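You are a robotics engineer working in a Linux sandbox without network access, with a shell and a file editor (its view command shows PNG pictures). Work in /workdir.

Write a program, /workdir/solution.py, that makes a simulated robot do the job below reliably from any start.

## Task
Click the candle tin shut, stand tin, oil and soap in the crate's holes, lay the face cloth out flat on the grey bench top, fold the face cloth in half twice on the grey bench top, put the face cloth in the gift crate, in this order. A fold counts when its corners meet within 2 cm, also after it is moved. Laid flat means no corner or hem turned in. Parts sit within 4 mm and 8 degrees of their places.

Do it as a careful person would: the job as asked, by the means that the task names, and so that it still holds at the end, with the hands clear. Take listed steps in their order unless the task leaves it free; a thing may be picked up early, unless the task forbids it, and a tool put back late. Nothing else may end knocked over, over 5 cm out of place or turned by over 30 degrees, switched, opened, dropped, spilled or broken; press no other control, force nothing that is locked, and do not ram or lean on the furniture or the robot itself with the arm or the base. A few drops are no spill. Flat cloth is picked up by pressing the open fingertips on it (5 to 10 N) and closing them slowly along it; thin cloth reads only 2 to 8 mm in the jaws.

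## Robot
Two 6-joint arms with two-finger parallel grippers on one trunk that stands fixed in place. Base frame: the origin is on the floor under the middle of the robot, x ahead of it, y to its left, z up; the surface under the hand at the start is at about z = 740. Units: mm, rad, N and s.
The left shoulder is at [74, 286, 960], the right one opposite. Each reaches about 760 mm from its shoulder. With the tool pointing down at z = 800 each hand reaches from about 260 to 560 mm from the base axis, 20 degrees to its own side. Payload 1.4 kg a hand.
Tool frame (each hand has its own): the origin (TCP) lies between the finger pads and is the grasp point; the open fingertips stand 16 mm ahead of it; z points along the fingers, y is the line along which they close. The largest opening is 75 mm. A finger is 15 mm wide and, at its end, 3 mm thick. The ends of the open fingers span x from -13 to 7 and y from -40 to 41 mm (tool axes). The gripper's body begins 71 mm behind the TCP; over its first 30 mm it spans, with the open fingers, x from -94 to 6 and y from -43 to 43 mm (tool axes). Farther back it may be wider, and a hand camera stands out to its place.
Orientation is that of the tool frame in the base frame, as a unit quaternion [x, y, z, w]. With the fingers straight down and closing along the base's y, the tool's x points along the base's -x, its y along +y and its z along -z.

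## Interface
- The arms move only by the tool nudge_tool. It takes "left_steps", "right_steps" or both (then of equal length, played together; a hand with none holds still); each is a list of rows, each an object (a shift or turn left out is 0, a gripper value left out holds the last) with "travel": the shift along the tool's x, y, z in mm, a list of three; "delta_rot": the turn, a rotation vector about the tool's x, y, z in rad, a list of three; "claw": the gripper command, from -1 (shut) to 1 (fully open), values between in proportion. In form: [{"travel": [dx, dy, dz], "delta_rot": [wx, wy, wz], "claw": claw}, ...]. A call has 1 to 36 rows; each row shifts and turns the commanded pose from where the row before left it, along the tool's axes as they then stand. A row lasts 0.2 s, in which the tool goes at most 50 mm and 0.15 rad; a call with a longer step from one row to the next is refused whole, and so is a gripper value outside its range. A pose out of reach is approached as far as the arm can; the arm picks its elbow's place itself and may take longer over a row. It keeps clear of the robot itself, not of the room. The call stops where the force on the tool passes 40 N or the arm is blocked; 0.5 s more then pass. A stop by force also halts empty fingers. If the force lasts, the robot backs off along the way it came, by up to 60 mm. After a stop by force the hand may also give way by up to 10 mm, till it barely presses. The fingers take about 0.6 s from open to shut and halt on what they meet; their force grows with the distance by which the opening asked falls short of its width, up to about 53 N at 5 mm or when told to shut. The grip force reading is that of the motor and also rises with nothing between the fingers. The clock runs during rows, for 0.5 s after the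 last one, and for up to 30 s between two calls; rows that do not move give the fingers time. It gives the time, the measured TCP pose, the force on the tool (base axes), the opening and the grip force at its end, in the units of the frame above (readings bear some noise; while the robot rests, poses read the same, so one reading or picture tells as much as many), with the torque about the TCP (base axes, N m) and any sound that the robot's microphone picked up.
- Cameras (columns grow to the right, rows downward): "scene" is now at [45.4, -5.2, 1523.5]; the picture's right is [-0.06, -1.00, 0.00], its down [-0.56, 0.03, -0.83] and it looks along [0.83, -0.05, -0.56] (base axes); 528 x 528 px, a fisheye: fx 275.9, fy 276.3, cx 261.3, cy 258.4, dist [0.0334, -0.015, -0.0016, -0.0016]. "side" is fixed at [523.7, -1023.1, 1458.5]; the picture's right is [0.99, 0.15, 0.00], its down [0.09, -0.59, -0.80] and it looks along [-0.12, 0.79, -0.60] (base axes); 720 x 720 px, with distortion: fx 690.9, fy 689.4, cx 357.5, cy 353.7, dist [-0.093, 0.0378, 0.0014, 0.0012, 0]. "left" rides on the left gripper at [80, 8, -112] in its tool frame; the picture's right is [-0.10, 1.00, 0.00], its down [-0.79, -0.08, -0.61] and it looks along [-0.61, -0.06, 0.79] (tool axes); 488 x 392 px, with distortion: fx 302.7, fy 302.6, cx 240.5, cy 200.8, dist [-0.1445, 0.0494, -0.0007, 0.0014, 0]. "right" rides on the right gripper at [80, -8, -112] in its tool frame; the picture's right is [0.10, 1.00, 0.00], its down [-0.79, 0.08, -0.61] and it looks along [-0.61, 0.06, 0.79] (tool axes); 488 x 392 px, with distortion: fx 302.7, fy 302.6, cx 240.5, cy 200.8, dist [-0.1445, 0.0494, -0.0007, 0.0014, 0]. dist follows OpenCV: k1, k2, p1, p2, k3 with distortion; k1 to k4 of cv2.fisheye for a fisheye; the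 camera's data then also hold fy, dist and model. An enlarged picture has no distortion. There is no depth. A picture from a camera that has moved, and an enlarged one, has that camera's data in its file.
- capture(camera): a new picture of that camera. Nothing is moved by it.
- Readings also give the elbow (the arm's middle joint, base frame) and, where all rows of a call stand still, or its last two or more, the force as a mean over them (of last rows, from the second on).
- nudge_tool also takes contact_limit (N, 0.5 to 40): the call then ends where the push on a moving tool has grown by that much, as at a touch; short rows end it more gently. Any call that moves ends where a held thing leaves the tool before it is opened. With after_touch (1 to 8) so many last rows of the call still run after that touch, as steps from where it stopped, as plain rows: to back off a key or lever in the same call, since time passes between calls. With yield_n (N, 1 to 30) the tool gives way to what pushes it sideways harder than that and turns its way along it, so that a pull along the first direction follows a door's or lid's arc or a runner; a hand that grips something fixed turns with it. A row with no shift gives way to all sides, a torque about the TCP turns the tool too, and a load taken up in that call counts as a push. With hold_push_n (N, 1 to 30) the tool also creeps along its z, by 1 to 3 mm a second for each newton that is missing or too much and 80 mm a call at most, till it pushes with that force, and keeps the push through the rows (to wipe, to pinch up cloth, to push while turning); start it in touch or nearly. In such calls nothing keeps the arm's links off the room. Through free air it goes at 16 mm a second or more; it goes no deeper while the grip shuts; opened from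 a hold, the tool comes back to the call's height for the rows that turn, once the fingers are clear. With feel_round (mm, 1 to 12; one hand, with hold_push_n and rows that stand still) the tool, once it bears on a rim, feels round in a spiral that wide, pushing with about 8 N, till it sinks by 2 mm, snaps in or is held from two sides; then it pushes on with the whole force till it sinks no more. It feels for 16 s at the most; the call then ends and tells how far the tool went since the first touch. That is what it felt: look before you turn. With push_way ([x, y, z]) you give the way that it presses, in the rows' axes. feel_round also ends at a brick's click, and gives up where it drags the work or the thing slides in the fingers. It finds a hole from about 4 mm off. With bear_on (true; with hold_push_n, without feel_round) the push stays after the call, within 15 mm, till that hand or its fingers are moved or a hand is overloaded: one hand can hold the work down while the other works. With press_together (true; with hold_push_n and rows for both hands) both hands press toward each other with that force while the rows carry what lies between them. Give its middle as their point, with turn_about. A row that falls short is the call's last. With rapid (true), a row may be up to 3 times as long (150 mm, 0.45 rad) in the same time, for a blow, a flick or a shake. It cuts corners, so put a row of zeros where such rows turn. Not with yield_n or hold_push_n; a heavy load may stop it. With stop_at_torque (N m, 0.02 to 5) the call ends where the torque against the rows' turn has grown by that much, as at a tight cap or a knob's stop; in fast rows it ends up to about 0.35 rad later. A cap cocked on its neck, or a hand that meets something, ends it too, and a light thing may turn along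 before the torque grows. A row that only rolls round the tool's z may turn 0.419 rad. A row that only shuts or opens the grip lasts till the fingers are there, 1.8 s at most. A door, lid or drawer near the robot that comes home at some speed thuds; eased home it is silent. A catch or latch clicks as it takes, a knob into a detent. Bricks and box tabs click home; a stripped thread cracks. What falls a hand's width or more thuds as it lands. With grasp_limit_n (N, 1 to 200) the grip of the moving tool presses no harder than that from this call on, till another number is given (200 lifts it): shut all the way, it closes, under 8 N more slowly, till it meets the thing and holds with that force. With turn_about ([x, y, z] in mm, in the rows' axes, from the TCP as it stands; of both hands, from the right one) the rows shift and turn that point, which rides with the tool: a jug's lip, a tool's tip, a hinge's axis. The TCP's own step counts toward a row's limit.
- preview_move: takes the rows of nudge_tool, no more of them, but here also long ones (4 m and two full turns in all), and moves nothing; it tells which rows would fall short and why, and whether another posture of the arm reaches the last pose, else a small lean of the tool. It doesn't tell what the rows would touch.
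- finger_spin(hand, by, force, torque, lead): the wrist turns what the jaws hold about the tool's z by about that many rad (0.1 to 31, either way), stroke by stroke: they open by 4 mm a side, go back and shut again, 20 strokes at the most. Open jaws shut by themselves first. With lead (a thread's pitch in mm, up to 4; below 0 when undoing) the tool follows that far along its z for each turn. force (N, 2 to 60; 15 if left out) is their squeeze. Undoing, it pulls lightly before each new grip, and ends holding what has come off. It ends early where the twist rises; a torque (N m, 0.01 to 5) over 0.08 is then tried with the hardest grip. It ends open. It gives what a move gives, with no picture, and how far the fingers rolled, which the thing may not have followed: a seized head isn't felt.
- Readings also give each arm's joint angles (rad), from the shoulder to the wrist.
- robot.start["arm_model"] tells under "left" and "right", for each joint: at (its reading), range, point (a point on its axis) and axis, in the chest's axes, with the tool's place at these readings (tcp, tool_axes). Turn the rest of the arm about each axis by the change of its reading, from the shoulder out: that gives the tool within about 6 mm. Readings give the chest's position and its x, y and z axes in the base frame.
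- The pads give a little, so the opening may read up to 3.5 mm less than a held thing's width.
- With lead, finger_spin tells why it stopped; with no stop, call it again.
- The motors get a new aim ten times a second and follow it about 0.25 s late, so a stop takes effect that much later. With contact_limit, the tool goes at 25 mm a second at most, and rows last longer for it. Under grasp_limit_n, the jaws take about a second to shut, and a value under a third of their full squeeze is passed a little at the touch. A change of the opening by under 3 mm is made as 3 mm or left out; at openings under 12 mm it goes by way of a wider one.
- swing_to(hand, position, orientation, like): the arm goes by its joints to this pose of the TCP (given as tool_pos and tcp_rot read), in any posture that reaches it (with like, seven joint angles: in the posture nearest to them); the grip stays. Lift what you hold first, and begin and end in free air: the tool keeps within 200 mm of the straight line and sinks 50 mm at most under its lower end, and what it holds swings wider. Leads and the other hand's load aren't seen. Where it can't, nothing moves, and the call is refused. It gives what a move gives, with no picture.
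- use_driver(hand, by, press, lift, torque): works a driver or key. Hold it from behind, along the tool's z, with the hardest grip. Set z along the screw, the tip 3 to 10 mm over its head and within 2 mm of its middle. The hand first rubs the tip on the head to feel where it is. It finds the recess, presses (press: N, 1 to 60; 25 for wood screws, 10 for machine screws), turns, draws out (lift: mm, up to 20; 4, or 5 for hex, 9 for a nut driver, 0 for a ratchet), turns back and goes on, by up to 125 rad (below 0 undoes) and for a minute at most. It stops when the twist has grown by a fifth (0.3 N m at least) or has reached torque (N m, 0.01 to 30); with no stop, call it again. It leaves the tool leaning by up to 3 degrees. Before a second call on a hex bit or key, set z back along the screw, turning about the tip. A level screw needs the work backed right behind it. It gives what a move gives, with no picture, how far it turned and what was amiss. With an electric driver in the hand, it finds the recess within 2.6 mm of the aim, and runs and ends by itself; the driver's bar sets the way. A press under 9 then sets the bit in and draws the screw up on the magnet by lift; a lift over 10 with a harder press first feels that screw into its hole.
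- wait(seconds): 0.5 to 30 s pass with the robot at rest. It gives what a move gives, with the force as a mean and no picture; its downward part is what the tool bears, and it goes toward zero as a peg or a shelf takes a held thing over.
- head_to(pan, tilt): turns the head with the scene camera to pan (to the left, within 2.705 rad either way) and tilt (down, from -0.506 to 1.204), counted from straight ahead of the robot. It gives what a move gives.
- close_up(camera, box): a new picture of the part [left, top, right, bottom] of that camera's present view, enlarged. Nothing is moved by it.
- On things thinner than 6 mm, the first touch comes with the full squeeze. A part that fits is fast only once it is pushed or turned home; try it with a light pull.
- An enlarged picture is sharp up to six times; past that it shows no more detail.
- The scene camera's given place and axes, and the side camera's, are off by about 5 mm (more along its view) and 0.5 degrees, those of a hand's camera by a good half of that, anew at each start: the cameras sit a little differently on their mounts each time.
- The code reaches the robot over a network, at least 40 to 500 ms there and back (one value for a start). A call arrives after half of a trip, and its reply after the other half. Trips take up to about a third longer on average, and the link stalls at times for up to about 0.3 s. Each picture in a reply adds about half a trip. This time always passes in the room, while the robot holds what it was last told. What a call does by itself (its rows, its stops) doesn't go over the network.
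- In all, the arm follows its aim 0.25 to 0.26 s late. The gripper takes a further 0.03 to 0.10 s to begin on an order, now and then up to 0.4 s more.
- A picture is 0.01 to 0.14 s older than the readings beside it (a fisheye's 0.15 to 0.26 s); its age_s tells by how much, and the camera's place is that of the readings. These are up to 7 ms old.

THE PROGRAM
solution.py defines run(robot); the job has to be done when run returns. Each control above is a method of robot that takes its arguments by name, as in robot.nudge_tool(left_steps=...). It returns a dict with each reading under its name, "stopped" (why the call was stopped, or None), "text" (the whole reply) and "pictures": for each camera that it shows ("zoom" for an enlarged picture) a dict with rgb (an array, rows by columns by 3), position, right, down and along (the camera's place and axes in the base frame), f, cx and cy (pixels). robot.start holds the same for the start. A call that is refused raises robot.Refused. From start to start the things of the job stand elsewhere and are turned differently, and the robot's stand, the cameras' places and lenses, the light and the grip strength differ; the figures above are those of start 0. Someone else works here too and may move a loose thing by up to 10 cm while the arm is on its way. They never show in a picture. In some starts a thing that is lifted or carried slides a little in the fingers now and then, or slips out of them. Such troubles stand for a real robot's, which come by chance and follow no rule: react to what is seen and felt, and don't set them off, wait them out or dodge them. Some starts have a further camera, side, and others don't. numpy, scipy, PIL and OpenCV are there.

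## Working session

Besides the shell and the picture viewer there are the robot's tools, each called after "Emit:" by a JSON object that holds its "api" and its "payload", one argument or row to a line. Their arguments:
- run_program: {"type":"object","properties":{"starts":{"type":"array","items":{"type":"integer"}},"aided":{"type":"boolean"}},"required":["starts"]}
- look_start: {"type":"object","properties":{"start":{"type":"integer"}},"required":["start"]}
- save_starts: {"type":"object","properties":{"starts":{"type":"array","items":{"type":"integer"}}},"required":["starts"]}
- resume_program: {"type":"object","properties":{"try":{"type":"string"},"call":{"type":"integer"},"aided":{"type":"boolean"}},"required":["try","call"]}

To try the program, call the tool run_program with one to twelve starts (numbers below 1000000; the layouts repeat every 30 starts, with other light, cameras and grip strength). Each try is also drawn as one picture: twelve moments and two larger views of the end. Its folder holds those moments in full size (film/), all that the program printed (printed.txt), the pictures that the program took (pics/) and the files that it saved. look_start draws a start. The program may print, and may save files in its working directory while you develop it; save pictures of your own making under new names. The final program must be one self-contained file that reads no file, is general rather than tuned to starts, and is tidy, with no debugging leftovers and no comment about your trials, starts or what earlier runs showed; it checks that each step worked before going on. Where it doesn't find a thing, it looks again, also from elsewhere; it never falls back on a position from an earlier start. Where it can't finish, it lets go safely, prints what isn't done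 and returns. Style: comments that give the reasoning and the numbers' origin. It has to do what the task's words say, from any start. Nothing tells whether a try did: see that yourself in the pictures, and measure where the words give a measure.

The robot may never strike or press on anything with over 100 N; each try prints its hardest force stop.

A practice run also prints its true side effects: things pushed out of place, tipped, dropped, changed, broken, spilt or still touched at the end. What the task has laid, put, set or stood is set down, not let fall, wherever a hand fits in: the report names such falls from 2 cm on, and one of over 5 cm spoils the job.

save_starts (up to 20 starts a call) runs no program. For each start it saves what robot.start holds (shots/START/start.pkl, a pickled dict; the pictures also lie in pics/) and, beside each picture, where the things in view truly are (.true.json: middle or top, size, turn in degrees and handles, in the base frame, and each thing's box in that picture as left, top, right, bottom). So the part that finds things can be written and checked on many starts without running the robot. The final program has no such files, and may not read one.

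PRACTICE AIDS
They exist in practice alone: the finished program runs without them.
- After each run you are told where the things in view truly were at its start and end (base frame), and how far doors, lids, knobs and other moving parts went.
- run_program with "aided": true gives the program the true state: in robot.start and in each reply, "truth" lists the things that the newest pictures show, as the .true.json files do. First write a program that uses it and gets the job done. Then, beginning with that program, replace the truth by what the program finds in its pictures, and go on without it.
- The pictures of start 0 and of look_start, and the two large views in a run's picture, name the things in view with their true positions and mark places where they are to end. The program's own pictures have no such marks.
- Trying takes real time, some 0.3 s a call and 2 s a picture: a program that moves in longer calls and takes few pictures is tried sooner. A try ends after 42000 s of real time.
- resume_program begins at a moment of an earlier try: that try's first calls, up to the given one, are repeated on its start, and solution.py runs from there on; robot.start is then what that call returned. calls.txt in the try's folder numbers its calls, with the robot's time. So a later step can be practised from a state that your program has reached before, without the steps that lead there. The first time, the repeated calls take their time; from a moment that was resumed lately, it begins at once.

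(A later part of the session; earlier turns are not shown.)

Emit:
{"api": "run_program", "payload": {
  "starts": [4,6,7,10,14,17,20,21,22,26,37,40],
  "aided": true
}}

```text
start 4: the program ran to its end; ended at 355 s after 143 calls; force stops 0; side effects: none; picture: runs/024_start4/film.png
truly, at the start (base frame, mm): gift crate middle [538.0, -335.0, 760.0], turned -97.0 degrees; copper candle tin middle [308.0, -586.0, 765.0], turned -40.0 degrees; bath oil bottle middle [424.0, -564.0, 778.0], turned -118.0 degrees; soap cube middle [344.0, -510.0, 757.0], turned -4.0 degrees; copper tin lid middle [323.0, -432.0, 746.0], turned -112.0 degrees; face cloth middle [376.0, -90.0, 765.0], its own corners [[400.0, -16.0, 743.0], [336.0, -95.0, 743.0], [390.0, -234.0, 743.0], [442.0, -8.0, 743.0]], 28% lying open; grey bench top top [523.0, -150.0, 740.0], turned -90.0 degrees; gift crate top [542.0, -298.0, 745.0], turned -97.0 degrees
truly, at the end (base frame, mm): gift crate middle [538.0, -335.0, 760.0], turned -97.0 degrees; copper candle tin middle [308.0, -586.0, 765.0], turned -40.0 degrees; bath oil bottle middle [424.0, -564.0, 778.0], turned -118.0 degrees; soap cube middle [344.0, -510.0, 757.0], turned -4.0 degrees; copper tin lid middle [323.0, -432.0, 746.0], turned -112.0 degrees; face cloth middle [406.0, -45.0, 751.0], its own corners [[522.0, 46.0, 746.0], [406.0, -212.0, 743.0], [415.0, -193.0, 743.0], [504.0, 28.0, 743.0]], 41% lying open; grey bench top top [523.0, -150.0, 740.0], turned -90.0 degrees; gift crate top [542.0, -298.0, 745.0], turned -97.0 degrees

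start 6: the program ran to its end; ended at 268 s after 103 calls; force stops 0; side effects: none; picture: runs/024_start6/film.png
truly, at the start (base frame, mm): gift crate middle [502.0, -373.0, 760.0], turned -63.0 degrees; copper candle tin middle [253.0, -474.0, 765.0], turned 63.0 degrees; bath oil bottle middle [209.0, -224.0, 778.0], turned 25.0 degrees; soap cube middle [309.0, -264.0, 757.0], turned -178.0 degrees; copper tin lid middle [225.0, -573.0, 746.0], turned 57.0 degrees; face cloth middle [411.0, -59.0, 763.0], its own corners [[415.0, 13.0, 744.0], [354.0, -78.0, 743.0], [445.0, -213.0, 743.0], [439.0, 26.0, 743.0]], 31% lying open; grey bench top top [423.0, -100.0, 740.0], turned -90.0 degrees; gift crate top [484.0, -339.0, 745.0], turned -63.0 degrees
truly, at the end (base frame, mm): gift crate middle [502.0, -373.0, 760.0], turned -63.0 degrees; copper candle tin middle [253.0, -474.0, 765.0], turned 63.0 degrees; bath oil bottle middle [209.0, -224.0, 778.0], turned 25.0 degrees; soap cube middle [309.0, -264.0, 757.0], turned -178.0 degrees; copper tin lid middle [225.0, -573.0, 746.0], turned 57.0 degrees; face cloth middle [398.0, -44.0, 744.0], its own corners [[253.0, -146.0, 743.0], [536.0, -198.0, 743.0], [546.0, 95.0, 744.0], [254.0, 107.0, 745.0]], 92% lying open; grey bench top top [423.0, -100.0, 740.0], turned -90.0 degrees; gift crate top [484.0, -339.0, 745.0], turned -63.0 degrees

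start 7: the program ran to its end; ended at 346 s after 134 calls; force stops 0; side effects: none; picture: runs/024_start7/film.png
truly, at the start (base frame, mm): gift crate middle [533.0, -356.0, 760.0], turned 69.0 degrees; copper candle tin middle [323.0, -200.0, 765.0], turned 147.0 degrees; bath oil bottle middle [333.0, -486.0, 778.0], turned -28.0 degrees; soap cube middle [255.0, -48.0, 757.0], turned 169.0 degrees; copper tin lid middle [304.0, -363.0, 746.0], turned 137.0 degrees; face cloth middle [451.0, 33.0, 763.0], its own corners [[473.0, 97.0, 743.0], [397.0, 36.0, 743.0], [422.0, -125.0, 743.0], [535.0, 110.0, 743.0]], 31% lying open; grey bench top top [473.0, -50.0, 740.0], turned -90.0 degrees; gift crate top [520.0, -392.0, 745.0], turned 69.0 degrees
truly, at the end (base frame, mm): gift crate middle [533.0, -356.0, 760.0], turned 69.0 degrees; copper candle tin middle [323.0, -200.0, 765.0], turned 147.0 degrees; bath oil bottle middle [333.0, -486.0, 778.0], turned -28.0 degrees; soap cube middle [255.0, -48.0, 757.0], turned 169.0 degrees; copper tin lid middle [304.0, -363.0, 746.0], turned 137.0 degrees; face cloth middle [537.0, -61.0, 754.0], its own corners [[592.0, -81.0, 769.0], [599.0, -138.0, 776.0], [604.0, -142.0, 754.0], [613.0, -132.0, 743.0]], 27% lying open; grey bench top top [473.0, -50.0, 740.0], turned -90.0 degrees; gift crate top [520.0, -392.0, 745.0], turned 69.0 degrees

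start 10: the program ran to its end; ended at 345 s after 151 calls; force stops 0; side effects: none; picture: runs/024_start10/film.png
truly, at the start (base frame, mm): gift crate middle [518.0, -389.0, 760.0], turned 179.0 degrees; copper candle tin middle [330.0, -218.0, 765.0], turned -5.0 degrees; bath oil bottle middle [315.0, -565.0, 778.0], turned 113.0 degrees; soap cube middle [339.0, -643.0, 757.0], turned -14.0 degrees; copper tin lid middle [299.0, -423.0, 746.0], turned -106.0 degrees; face cloth middle [427.0, -59.0, 764.0], its own corners [[431.0, 8.0, 743.0], [377.0, -70.0, 744.0], [451.0, -212.0, 743.0], [446.0, 16.0, 743.0]], 30% lying open; grey bench top top [473.0, -150.0, 740.0], turned -90.0 degrees; gift crate top [556.0, -390.0, 745.0], turned 179.0 degrees
truly, at the end (base frame, mm): gift crate middle [518.0, -389.0, 760.0], turned 179.0 degrees; copper candle tin middle [330.0, -218.0, 765.0], turned -5.0 degrees; bath oil bottle middle [315.0, -565.0, 778.0], turned 113.0 degrees; soap cube middle [339.0, -643.0, 757.0], turned -14.0 degrees; copper tin lid middle [299.0, -423.0, 746.0], turned -106.0 degrees; face cloth middle [476.0, -141.0, 762.0], its own corners [[437.0, -141.0, 743.0], [552.0, -98.0, 747.0], [456.0, -167.0, 743.0], [391.0, -218.0, 745.0]], 27% lying open; grey bench top top [473.0, -150.0, 740.0], turned -90.0 degrees; gift crate top [556.0, -390.0, 745.0], turned 179.0 degrees

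start 14: the program ran to its end; ended at 326 s after 132 calls; force stops 0; side effects: none; picture: runs/024_start14/film.png
truly, at the start (base frame, mm): gift crate middle [546.0, -365.0, 760.0], turned 52.0 degrees; copper candle tin middle [310.0, -464.0, 765.0], turned 99.0 degrees; bath oil bottle middle [235.0, -594.0, 778.0], turned 110.0 degrees; soap cube middle [306.0, -574.0, 757.0], turned -134.0 degrees; copper tin lid middle [318.0, -333.0, 746.0], turned -77.0 degrees; face cloth middle [452.0, -7.0, 765.0], its own corners [[478.0, 68.0, 743.0], [410.0, -12.0, 743.0], [465.0, -144.0, 743.0], [528.0, 73.0, 744.0]], 28% lying open; grey bench top top [473.0, -100.0, 740.0], turned -90.0 degrees; gift crate top [523.0, -395.0, 745.0], turned 52.0 degrees
truly, at the end (base frame, mm): gift crate middle [546.0, -365.0, 760.0], turned 52.0 degrees; copper candle tin middle [310.0, -464.0, 765.0], turned 99.0 degrees; bath oil bottle middle [235.0, -594.0, 778.0], turned 110.0 degrees; soap cube middle [306.0, -574.0, 757.0], turned -134.0 degrees; copper tin lid middle [318.0, -333.0, 746.0], turned -77.0 degrees; face cloth middle [454.0, 21.0, 754.0], its own corners [[473.0, -80.0, 752.0], [470.0, -79.0, 746.0], [454.0, -25.0, 743.0], [474.0, -54.0, 774.0]], 26% lying open; grey bench top top [473.0, -100.0, 740.0], turned -90.0 degrees; gift crate top [523.0, -395.0, 745.0], turned 52.0 degrees

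start 17: the program ran to its end; ended at 297 s after 141 calls; force stops 0; side effects: none; picture: runs/024_start17/film.png
truly, at the start (base frame, mm): gift crate middle [605.0, -410.0, 760.0], turned 138.0 degrees; copper candle tin middle [352.0, -255.0, 765.0], turned -81.0 degrees; bath oil bottle middle [379.0, -411.0, 778.0], turned 160.0 degrees; soap cube middle [386.0, -539.0, 757.0], turned 121.0 degrees; copper tin lid middle [304.0, -355.0, 746.0], turned -66.0 degrees; face cloth middle [478.0, -40.0, 764.0], its own corners [[515.0, 13.0, 745.0], [422.0, -25.0, 743.0], [427.0, -191.0, 743.0], [546.0, 17.0, 743.0]], 31% lying open; grey bench top top [523.0, -50.0, 740.0], turned -90.0 degrees; gift crate top [633.0, -436.0, 745.0], turned 138.0 degrees
truly, at the end (base frame, mm): gift crate middle [605.0, -410.0, 760.0], turned 138.0 degrees; copper candle tin middle [352.0, -255.0, 765.0], turned -81.0 degrees; bath oil bottle middle [379.0, -411.0, 778.0], turned 160.0 degrees; soap cube middle [386.0, -539.0, 757.0], turned 121.0 degrees; copper tin lid middle [304.0, -355.0, 746.0], turned -66.0 degrees; face cloth middle [447.0, -106.0, 762.0], its own corners [[422.0, -123.0, 743.0], [472.0, -63.0, 743.0], [515.0, -73.0, 743.0], [407.0, -169.0, 744.0]], 23% lying open; grey bench top top [523.0, -50.0, 740.0], turned -90.0 degrees; gift crate top [633.0, -436.0, 745.0], turned 138.0 degrees

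start 20: the program ran to its end; ended at 312 s after 112 calls; force stops 0; side effects: none; picture: runs/024_start20/film.png
truly, at the start (base frame, mm): gift crate middle [568.0, -362.0, 760.0], turned 131.0 degrees; copper candle tin middle [314.0, -232.0, 765.0], turned 158.0 degrees; bath oil bottle middle [325.0, -374.0, 778.0], turned -140.0 degrees; soap cube middle [297.0, -540.0, 757.0], turned -130.0 degrees; copper tin lid middle [323.0, -452.0, 746.0], turned 64.0 degrees; face cloth middle [496.0, 10.0, 766.0], its own corners [[549.0, 57.0, 743.0], [449.0, 21.0, 743.0], [423.0, -127.0, 743.0], [559.0, 56.0, 743.0]], 27% lying open; grey bench top top [523.0, -100.0, 740.0], turned -90.0 degrees; gift crate top [593.0, -390.0, 745.0], turned 131.0 degrees
truly, at the end (base frame, mm): gift crate middle [568.0, -362.0, 760.0], turned 131.0 degrees; copper candle tin middle [314.0, -232.0, 765.0], turned 158.0 degrees; bath oil bottle middle [325.0, -374.0, 778.0], turned -140.0 degrees; soap cube middle [297.0, -540.0, 757.0], turned -130.0 degrees; copper tin lid middle [323.0, -452.0, 746.0], turned 64.0 degrees; face cloth middle [413.0, 9.0, 745.0], its own corners [[328.0, 176.0, 743.0], [310.0, -104.0, 748.0], [501.0, -173.0, 744.0], [586.0, 112.0, 743.0]], 85% lying open; grey bench top top [523.0, -100.0, 740.0], turned -90.0 degrees; gift crate top [593.0, -390.0, 745.0], turned 131.0 degrees

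start 21: the program ran to its end; ended at 319 s after 112 calls; force stops 0; side effects: none; picture: runs/024_start21/film.png
truly, at the start (base frame, mm): gift crate middle [603.0, -408.0, 760.0], turned 171.0 degrees; copper candle tin middle [376.0, -200.0, 765.0], turned -94.0 degrees; bath oil bottle middle [371.0, -401.0, 778.0], turned -58.0 degrees; soap cube middle [348.0, -471.0, 757.0], turned 63.0 degrees; copper tin lid middle [379.0, -551.0, 746.0], turned 34.0 degrees; face cloth middle [527.0, 16.0, 765.0], its own corners [[554.0, 78.0, 743.0], [475.0, 19.0, 743.0], [495.0, -139.0, 743.0], [571.0, 83.0, 743.0]], 29% lying open; grey bench top top [573.0, -50.0, 740.0], turned -90.0 degrees; gift crate top [640.0, -414.0, 745.0], turned 171.0 degrees
truly, at the end (base frame, mm): gift crate middle [603.0, -408.0, 760.0], turned 171.0 degrees; copper candle tin middle [376.0, -200.0, 765.0], turned -94.0 degrees; bath oil bottle middle [371.0, -401.0, 778.0], turned -58.0 degrees; soap cube middle [348.0, -471.0, 757.0], turned 63.0 degrees; copper tin lid middle [379.0, -551.0, 746.0], turned 34.0 degrees; face cloth middle [518.0, -8.0, 751.0], its own corners [[519.0, 172.0, 750.0], [383.0, 32.0, 748.0], [511.0, -221.0, 746.0], [556.0, 36.0, 745.0]], 54% lying open; grey bench top top [573.0, -50.0, 740.0], turned -90.0 degrees; gift crate top [640.0, -414.0, 745.0], turned 171.0 degrees

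start 22: the program ran to its end; ended at 297 s after 131 calls; force stops 0; side effects: none; picture: runs/024_start22/film.png
truly, at the start (base frame, mm): gift crate middle [535.0, -506.0, 760.0], turned 41.0 degrees; copper candle tin middle [344.0, -227.0, 765.0], turned -67.0 degrees; bath oil bottle middle [313.0, -456.0, 778.0], turned -168.0 degrees; soap cube middle [234.0, -373.0, 757.0], turned -172.0 degrees; copper tin lid middle [301.0, -605.0, 746.0], turned -107.0 degrees; face cloth middle [394.0, -50.0, 764.0], its own corners [[415.0, 24.0, 743.0], [341.0, -47.0, 743.0], [379.0, -200.0, 743.0], [463.0, 28.0, 744.0]], 30% lying open; grey bench top top [473.0, -150.0, 740.0], turned -90.0 degrees; gift crate top [506.0, -531.0, 745.0], turned 41.0 degrees
truly, at the end (base frame, mm): gift crate middle [535.0, -506.0, 760.0], turned 41.0 degrees; copper candle tin middle [344.0, -227.0, 765.0], turned -67.0 degrees; bath oil bottle middle [313.0, -456.0, 778.0], turned -168.0 degrees; soap cube middle [234.0, -373.0, 757.0], turned -172.0 degrees; copper tin lid middle [301.0, -605.0, 746.0], turned -107.0 degrees; face cloth middle [440.0, 37.0, 754.0], its own corners [[452.0, -59.0, 754.0], [454.0, -66.0, 746.0], [462.0, -53.0, 743.0], [471.0, -49.0, 764.0]], 26% lying open; grey bench top top [473.0, -150.0, 740.0], turned -90.0 degrees; gift crate top [506.0, -531.0, 745.0], turned 41.0 degrees

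start 26: the program ran to its end; ended at 351 s after 142 calls; force stops 0; side effects: none; picture: runs/024_start26/film.png
truly, at the start (base frame, mm): gift crate middle [654.0, -382.0, 760.0], turned 142.0 degrees; copper candle tin middle [362.0, -231.0, 765.0], turned -80.0 degrees; bath oil bottle middle [347.0, -389.0, 778.0], turned -41.0 degrees; soap cube middle [433.0, -541.0, 757.0], turned 32.0 degrees; copper tin lid middle [393.0, -317.0, 746.0], turned -112.0 degrees; face cloth middle [537.0, 37.0, 765.0], its own corners [[573.0, 93.0, 743.0], [487.0, 39.0, 743.0], [497.0, -115.0, 743.0], [585.0, 98.0, 743.0]], 29% lying open; grey bench top top [573.0, -50.0, 740.0], turned -90.0 degrees; gift crate top [685.0, -405.0, 745.0], turned 142.0 degrees
truly, at the end (base frame, mm): gift crate middle [654.0, -382.0, 760.0], turned 142.0 degrees; copper candle tin middle [362.0, -231.0, 765.0], turned -80.0 degrees; bath oil bottle middle [347.0, -389.0, 778.0], turned -41.0 degrees; soap cube middle [433.0, -541.0, 757.0], turned 32.0 degrees; copper tin lid middle [393.0, -317.0, 746.0], turned -112.0 degrees; face cloth middle [452.0, -14.0, 753.0], its own corners [[367.0, -58.0, 754.0], [358.0, -47.0, 749.0], [367.0, -83.0, 743.0], [379.0, -60.0, 761.0]], 28% lying open; grey bench top top [573.0, -50.0, 740.0], turned -90.0 degrees; gift crate top [685.0, -405.0, 745.0], turned 142.0 degrees

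start 37: the program ran to its end; ended at 326 s after 143 calls; force stops 0; side effects: none; picture: runs/024_start37/film.png
truly, at the start (base frame, mm): gift crate middle [533.0, -356.0, 760.0], turned 69.0 degrees; copper candle tin middle [323.0, -200.0, 765.0], turned 147.0 degrees; bath oil bottle middle [333.0, -486.0, 778.0], turned -28.0 degrees; soap cube middle [255.0, -48.0, 757.0], turned 169.0 degrees; copper tin lid middle [304.0, -363.0, 746.0], turned 137.0 degrees; face cloth middle [451.0, 33.0, 763.0], its own corners [[473.0, 97.0, 743.0], [397.0, 36.0, 743.0], [422.0, -125.0, 743.0], [535.0, 110.0, 743.0]], 31% lying open; grey bench top top [473.0, -50.0, 740.0], turned -90.0 degrees; gift crate top [520.0, -392.0, 745.0], turned 69.0 degrees
truly, at the end (base frame, mm): gift crate middle [533.0, -356.0, 760.0], turned 69.0 degrees; copper candle tin middle [323.0, -200.0, 765.0], turned 147.0 degrees; bath oil bottle middle [333.0, -486.0, 778.0], turned -28.0 degrees; soap cube middle [255.0, -48.0, 757.0], turned 169.0 degrees; copper tin lid middle [304.0, -363.0, 746.0], turned 137.0 degrees; face cloth middle [449.0, 8.0, 745.0], its own corners [[526.0, 193.0, 746.0], [639.0, -77.0, 743.0], [350.0, -46.0, 743.0], [278.0, 54.0, 743.0]], 84% lying open; grey bench top top [473.0, -50.0, 740.0], turned -90.0 degrees; gift crate top [520.0, -392.0, 745.0], turned 69.0 degrees

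start 40: the program ran to its end; ended at 302 s after 136 calls; force stops 0; side effects: none; picture: runs/024_start40/film.png
truly, at the start (base frame, mm): gift crate middle [518.0, -389.0, 760.0], turned 179.0 degrees; copper candle tin middle [330.0, -218.0, 765.0], turned -5.0 degrees; bath oil bottle middle [315.0, -565.0, 778.0], turned 113.0 degrees; soap cube middle [339.0, -643.0, 757.0], turned -14.0 degrees; copper tin lid middle [299.0, -423.0, 746.0], turned -106.0 degrees; face cloth middle [427.0, -59.0, 764.0], its own corners [[431.0, 8.0, 743.0], [377.0, -69.0, 744.0], [451.0, -212.0, 743.0], [446.0, 16.0, 743.0]], 30% lying open; grey bench top top [473.0, -150.0, 740.0], turned -90.0 degrees; gift crate top [556.0, -389.0, 745.0], turned 179.0 degrees
truly, at the end (base frame, mm): gift crate middle [518.0, -389.0, 760.0], turned 179.0 degrees; copper candle tin middle [330.0, -218.0, 765.0], turned -5.0 degrees; bath oil bottle middle [315.0, -565.0, 778.0], turned 113.0 degrees; soap cube middle [339.0, -643.0, 757.0], turned -14.0 degrees; copper tin lid middle [299.0, -423.0, 746.0], turned -106.0 degrees; face cloth middle [434.0, 12.0, 756.0], its own corners [[391.0, -64.0, 767.0], [388.0, -77.0, 743.0], [437.0, -55.0, 743.0], [407.0, -66.0, 778.0]], 26% lying open; grey bench top top [473.0, -150.0, 740.0], turned -90.0 degrees; gift crate top [556.0, -389.0, 745.0], turned 179.0 degrees
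```

```bash
cd /workdir && grep "RES\|Error\|Trouble\|TIMEOUT" runs/024_*/log.txt | sed 's/runs.024_start//; s/.log.txt//' | cut -c1-220
```

```text
10: 191.4 RES1 {'aside': -8.0, 'short': 52.0} L [6, -11, 12] R [-2, 1, 10] sides [153, 300, 153, 290]
10: 222.3 RES2 {'short': 70.0, 'inside': 70.0} [[0, 0, 4], [-1, -2, 11], [7, -16, 14], [-2, -17, 23]] SPREAD 17 sides [159, 143, 152, 144]
10: 251.2 RES3 {'inside': 4.0, 'opening': 64.0} [[0, 0, 4], [8, -19, 8], [4, -5, 10], [-6, -1, 19]] SPREAD 23 sides [136, 151, 152, 152]
10: 278.6 RES3 {'inside': 4.0, 'opening': 64.0} [[0, 0, 4], [14, -32, 7], [11, -14, 8], [-2, -6, 17]] SPREAD 35 sides [136, 153, 156, 151]
10: 344.9 TIMEOUT
14: 258.0 RES1 {'aside': -8.0, 'short': 52.0} L [19, -4, 2] R [17, 0, 8] sides [298, 153, 295, 154]
14: 288.3 RES2 {'short': 70.0, 'inside': 50.0} [[0, 0, 3], [0, 15, 4], [-4, 20, 14], [-22, 1, 27]] SPREAD 26 sides [144, 163, 150, 147]
14: 321.7 RES3 {'inside': 14.0, 'opening': 64.0} [[0, 0, 3], [30, 47, 6], [29, 50, 12], [9, 34, 34]] SPREAD 58 sides [142, 152, 152, 145]
14: 324.6 TIMEOUT
17: 175.7 RES1 {'aside': -8.0, 'short': 52.0} L [-5, -6, 9] R [1, -1, 9] sides [151, 300, 155, 301]
17: 200.8 RES2 {'short': 70.0, 'inside': 50.0} [[0, 0, 5], [1, 1, 11], [-17, 1, 17], [-30, 9, 22]] SPREAD 32 sides [164, 147, 155, 161]
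17: 231.4 RES3 {'inside': 4.0, 'opening': 52.0} [[0, 0, 8], [5, 5, 13], [-14, 3, 26], [-34, 18, 24]] SPREAD 41 sides [154, 140, 168, 146]
17: 260.4 RES3 {'inside': 14.0, 'opening': 64.0} [[0, 0, 4], [26, -6, 3], [9, -15, 14], [-10, -2, 21]] SPREAD 36 sides [126, 147, 175, 121]
17: 296.4 TIMEOUT
20: 310.5 TIMEOUT
21: 317.9 TIMEOUT
22: 203.4 RES1 {'aside': -8.0, 'short': 52.0} L [-1, -10, 16] R [0, -2, 16] sides [302, 155, 297, 151]
22: 230.1 RES2 {'short': 70.0, 'inside': 70.0} [[0, 0, 3], [3, -1, 9], [-11, 3, 14], [-21, 2, 25]] SPREAD 25 sides [146, 149, 158, 165]
22: 261.0 RES3 {'inside': 14.0, 'opening': 64.0} [[0, 0, 3], [17, 2, 7], [7, 3, 14], [-9, 9, 25]] SPREAD 26 sides [148, 147, 159, 150]
22: 293.9 RES3 {'inside': 14.0, 'opening': 64.0} [[0, 0, 3], [15, 3, 6], [11, -3, 14], [-9, 4, 24]] SPREAD 24 sides [154, 148, 153, 143]
22: 296.4 TIMEOUT
26: 251.3 RES1 {'aside': -8.0, 'short': 52.0} L [12, -13, 9] R [-13, -8, 10] sides [298, 148, 296, 153]
26: 285.6 RES2 {'short': 70.0, 'inside': 50.0} [[0, 0, 3], [10, -11, 11], [3, -18, 15], [-5, -23, 21]] SPREAD 24 sides [147, 145, 155, 165]
26: 319.8 RES3 {'inside': 4.0, 'opening': 64.0} [[0, 0, 3], [16, -25, 9], [8, -19, 14], [-3, -20, 21]] SPREAD 29 sides [160, 158, 146, 146]
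26: 348.5 RES3 {'inside': 14.0, 'opening': 52.0} [[0, 0, 3], [21, -31, 9], [8, -24, 14], [-4, -26, 21]] SPREAD 37 sides [165, 158, 144, 140]
26: 350.9 TIMEOUT
37: 151.7 RES1 {'aside': -8.0, 'short': 52.0} L [6, -2, 8] R [13, -1, 10] sides [304, 153, 301, 148]
37: 178.0 RES2 {'short': 70.0, 'inside': 50.0} [[0, 0, 3], [1, 13, 10], [-7, 10, 16], [-21, 5, 23]] SPREAD 23 sides [147, 150, 158, 160]
37: 217.7 RES3 {'inside': 14.0, 'opening': 52.0} [[0, 0, 3], [17, 2, 9], [5, -4, 15], [-6, -14, 23]] SPREAD 28 sides [147, 165, 148, 146]
37: 245.1 RES3 {'inside': 14.0, 'opening': 64.0} [[0, 0, 3], [17, -3, 9], [7, 1, 15], [-7, -5, 23]] SPREAD 24 sides [163, 147, 141, 142]
37: 325.1 TIMEOUT
4: 173.1 RES1 {'aside': -8.0, 'short': 52.0} L [9, -8, 9] R [0, -5, 5] sides [303, 152, 295, 152]
4: 207.1 RES2 {'short': 70.0, 'inside': 50.0} [[0, 0, 3], [5, -1, 8], [-3, -8, 17], [-17, -14, 25]] SPREAD 26 sides [147, 151, 154, 165]
4: 238.3 RES3 {'inside': 14.0, 'opening': 52.0} [[0, 0, 3], [5, 7, 6], [-9, 3, 16], [-25, 3, 24]] SPREAD 30 sides [153, 148, 161, 150]
4: 273.8 RES3 {'inside': 14.0, 'opening': 52.0} [[0, 0, 3], [30, -8, 3], [11, -10, 15], [-14, -3, 22]] SPREAD 44 sides [158, 177, 148, 133]
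4: 353.5 TIMEOUT
40: 243.2 RES1 {'aside': -8.0, 'short': 52.0} L [-3, -12, 8] R [-4, 1, 11] sides [152, 301, 155, 300]
40: 268.0 RES2 {'short': 70.0, 'inside': 50.0} [[0, 0, 3], [-1, -4, 10], [-10, -13, 16], [-20, -6, 23]] SPREAD 21 sides [165, 149, 152, 151]
40: 299.2 RES3 {'inside': 14.0, 'opening': 64.0} [[0, 0, 3], [53, -8, 3], [44, -17, 27], [31, -7, 38]] SPREAD 54 sides [165, 132, 161, 145]
40: 301.3 TIMEOUT
6: 267.6 TIMEOUT
7: 310.4 RES1 {'aside': -8.0, 'short': 52.0} L [20, -19, 10] R [-11, -11, 14] sides [300, 148, 292, 156]
7: 340.5 RES2 {'short': 70.0, 'inside': 50.0} [[0, 0, 3], [10, -9, 14], [6, -14, 36], [-50, -23, 29]] SPREAD 62 sides [160, 145, 159, 153]
7: 345.1 TIMEOUT
```

```bash
cd /workdir && python3 dev/cm.py '024_*' :12 && cat dev/cm.py
```

```text
# one row of cloth pictures a run: cm.py run [first:last] [size]
import sys,glob,cv2,numpy as np
a=sys.argv[1:]; sl=a[1] if len(a)>1 else ':'; size=int(a[2]) if len(a)>2 else 195; n=1560//size; rows=[]
for d in sorted(sum([glob.glob(f'/workdir/runs/{r}') for r in a[0].split(',')],[])):
    F=eval('sorted(glob.glob(d+"/dbg/*cloth.jpg"))[%s]'%sl); ims=[cv2.resize(cv2.imread(f),(size,size),interpolation=cv2.INTER_AREA) for f in F]
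    if not ims: continue
    cv2.putText(ims[0],d.split('start')[-1],(3,16),0,.6,(0,255,255),2)
    ims+=[0*ims[0]]*(-len(ims)%n); rows+=[np.hstack(ims[i:i+n]) for i in range(0,len(ims),n)]
cv2.imwrite('/workdir/dev/m1.png',np.vstack(rows))
```

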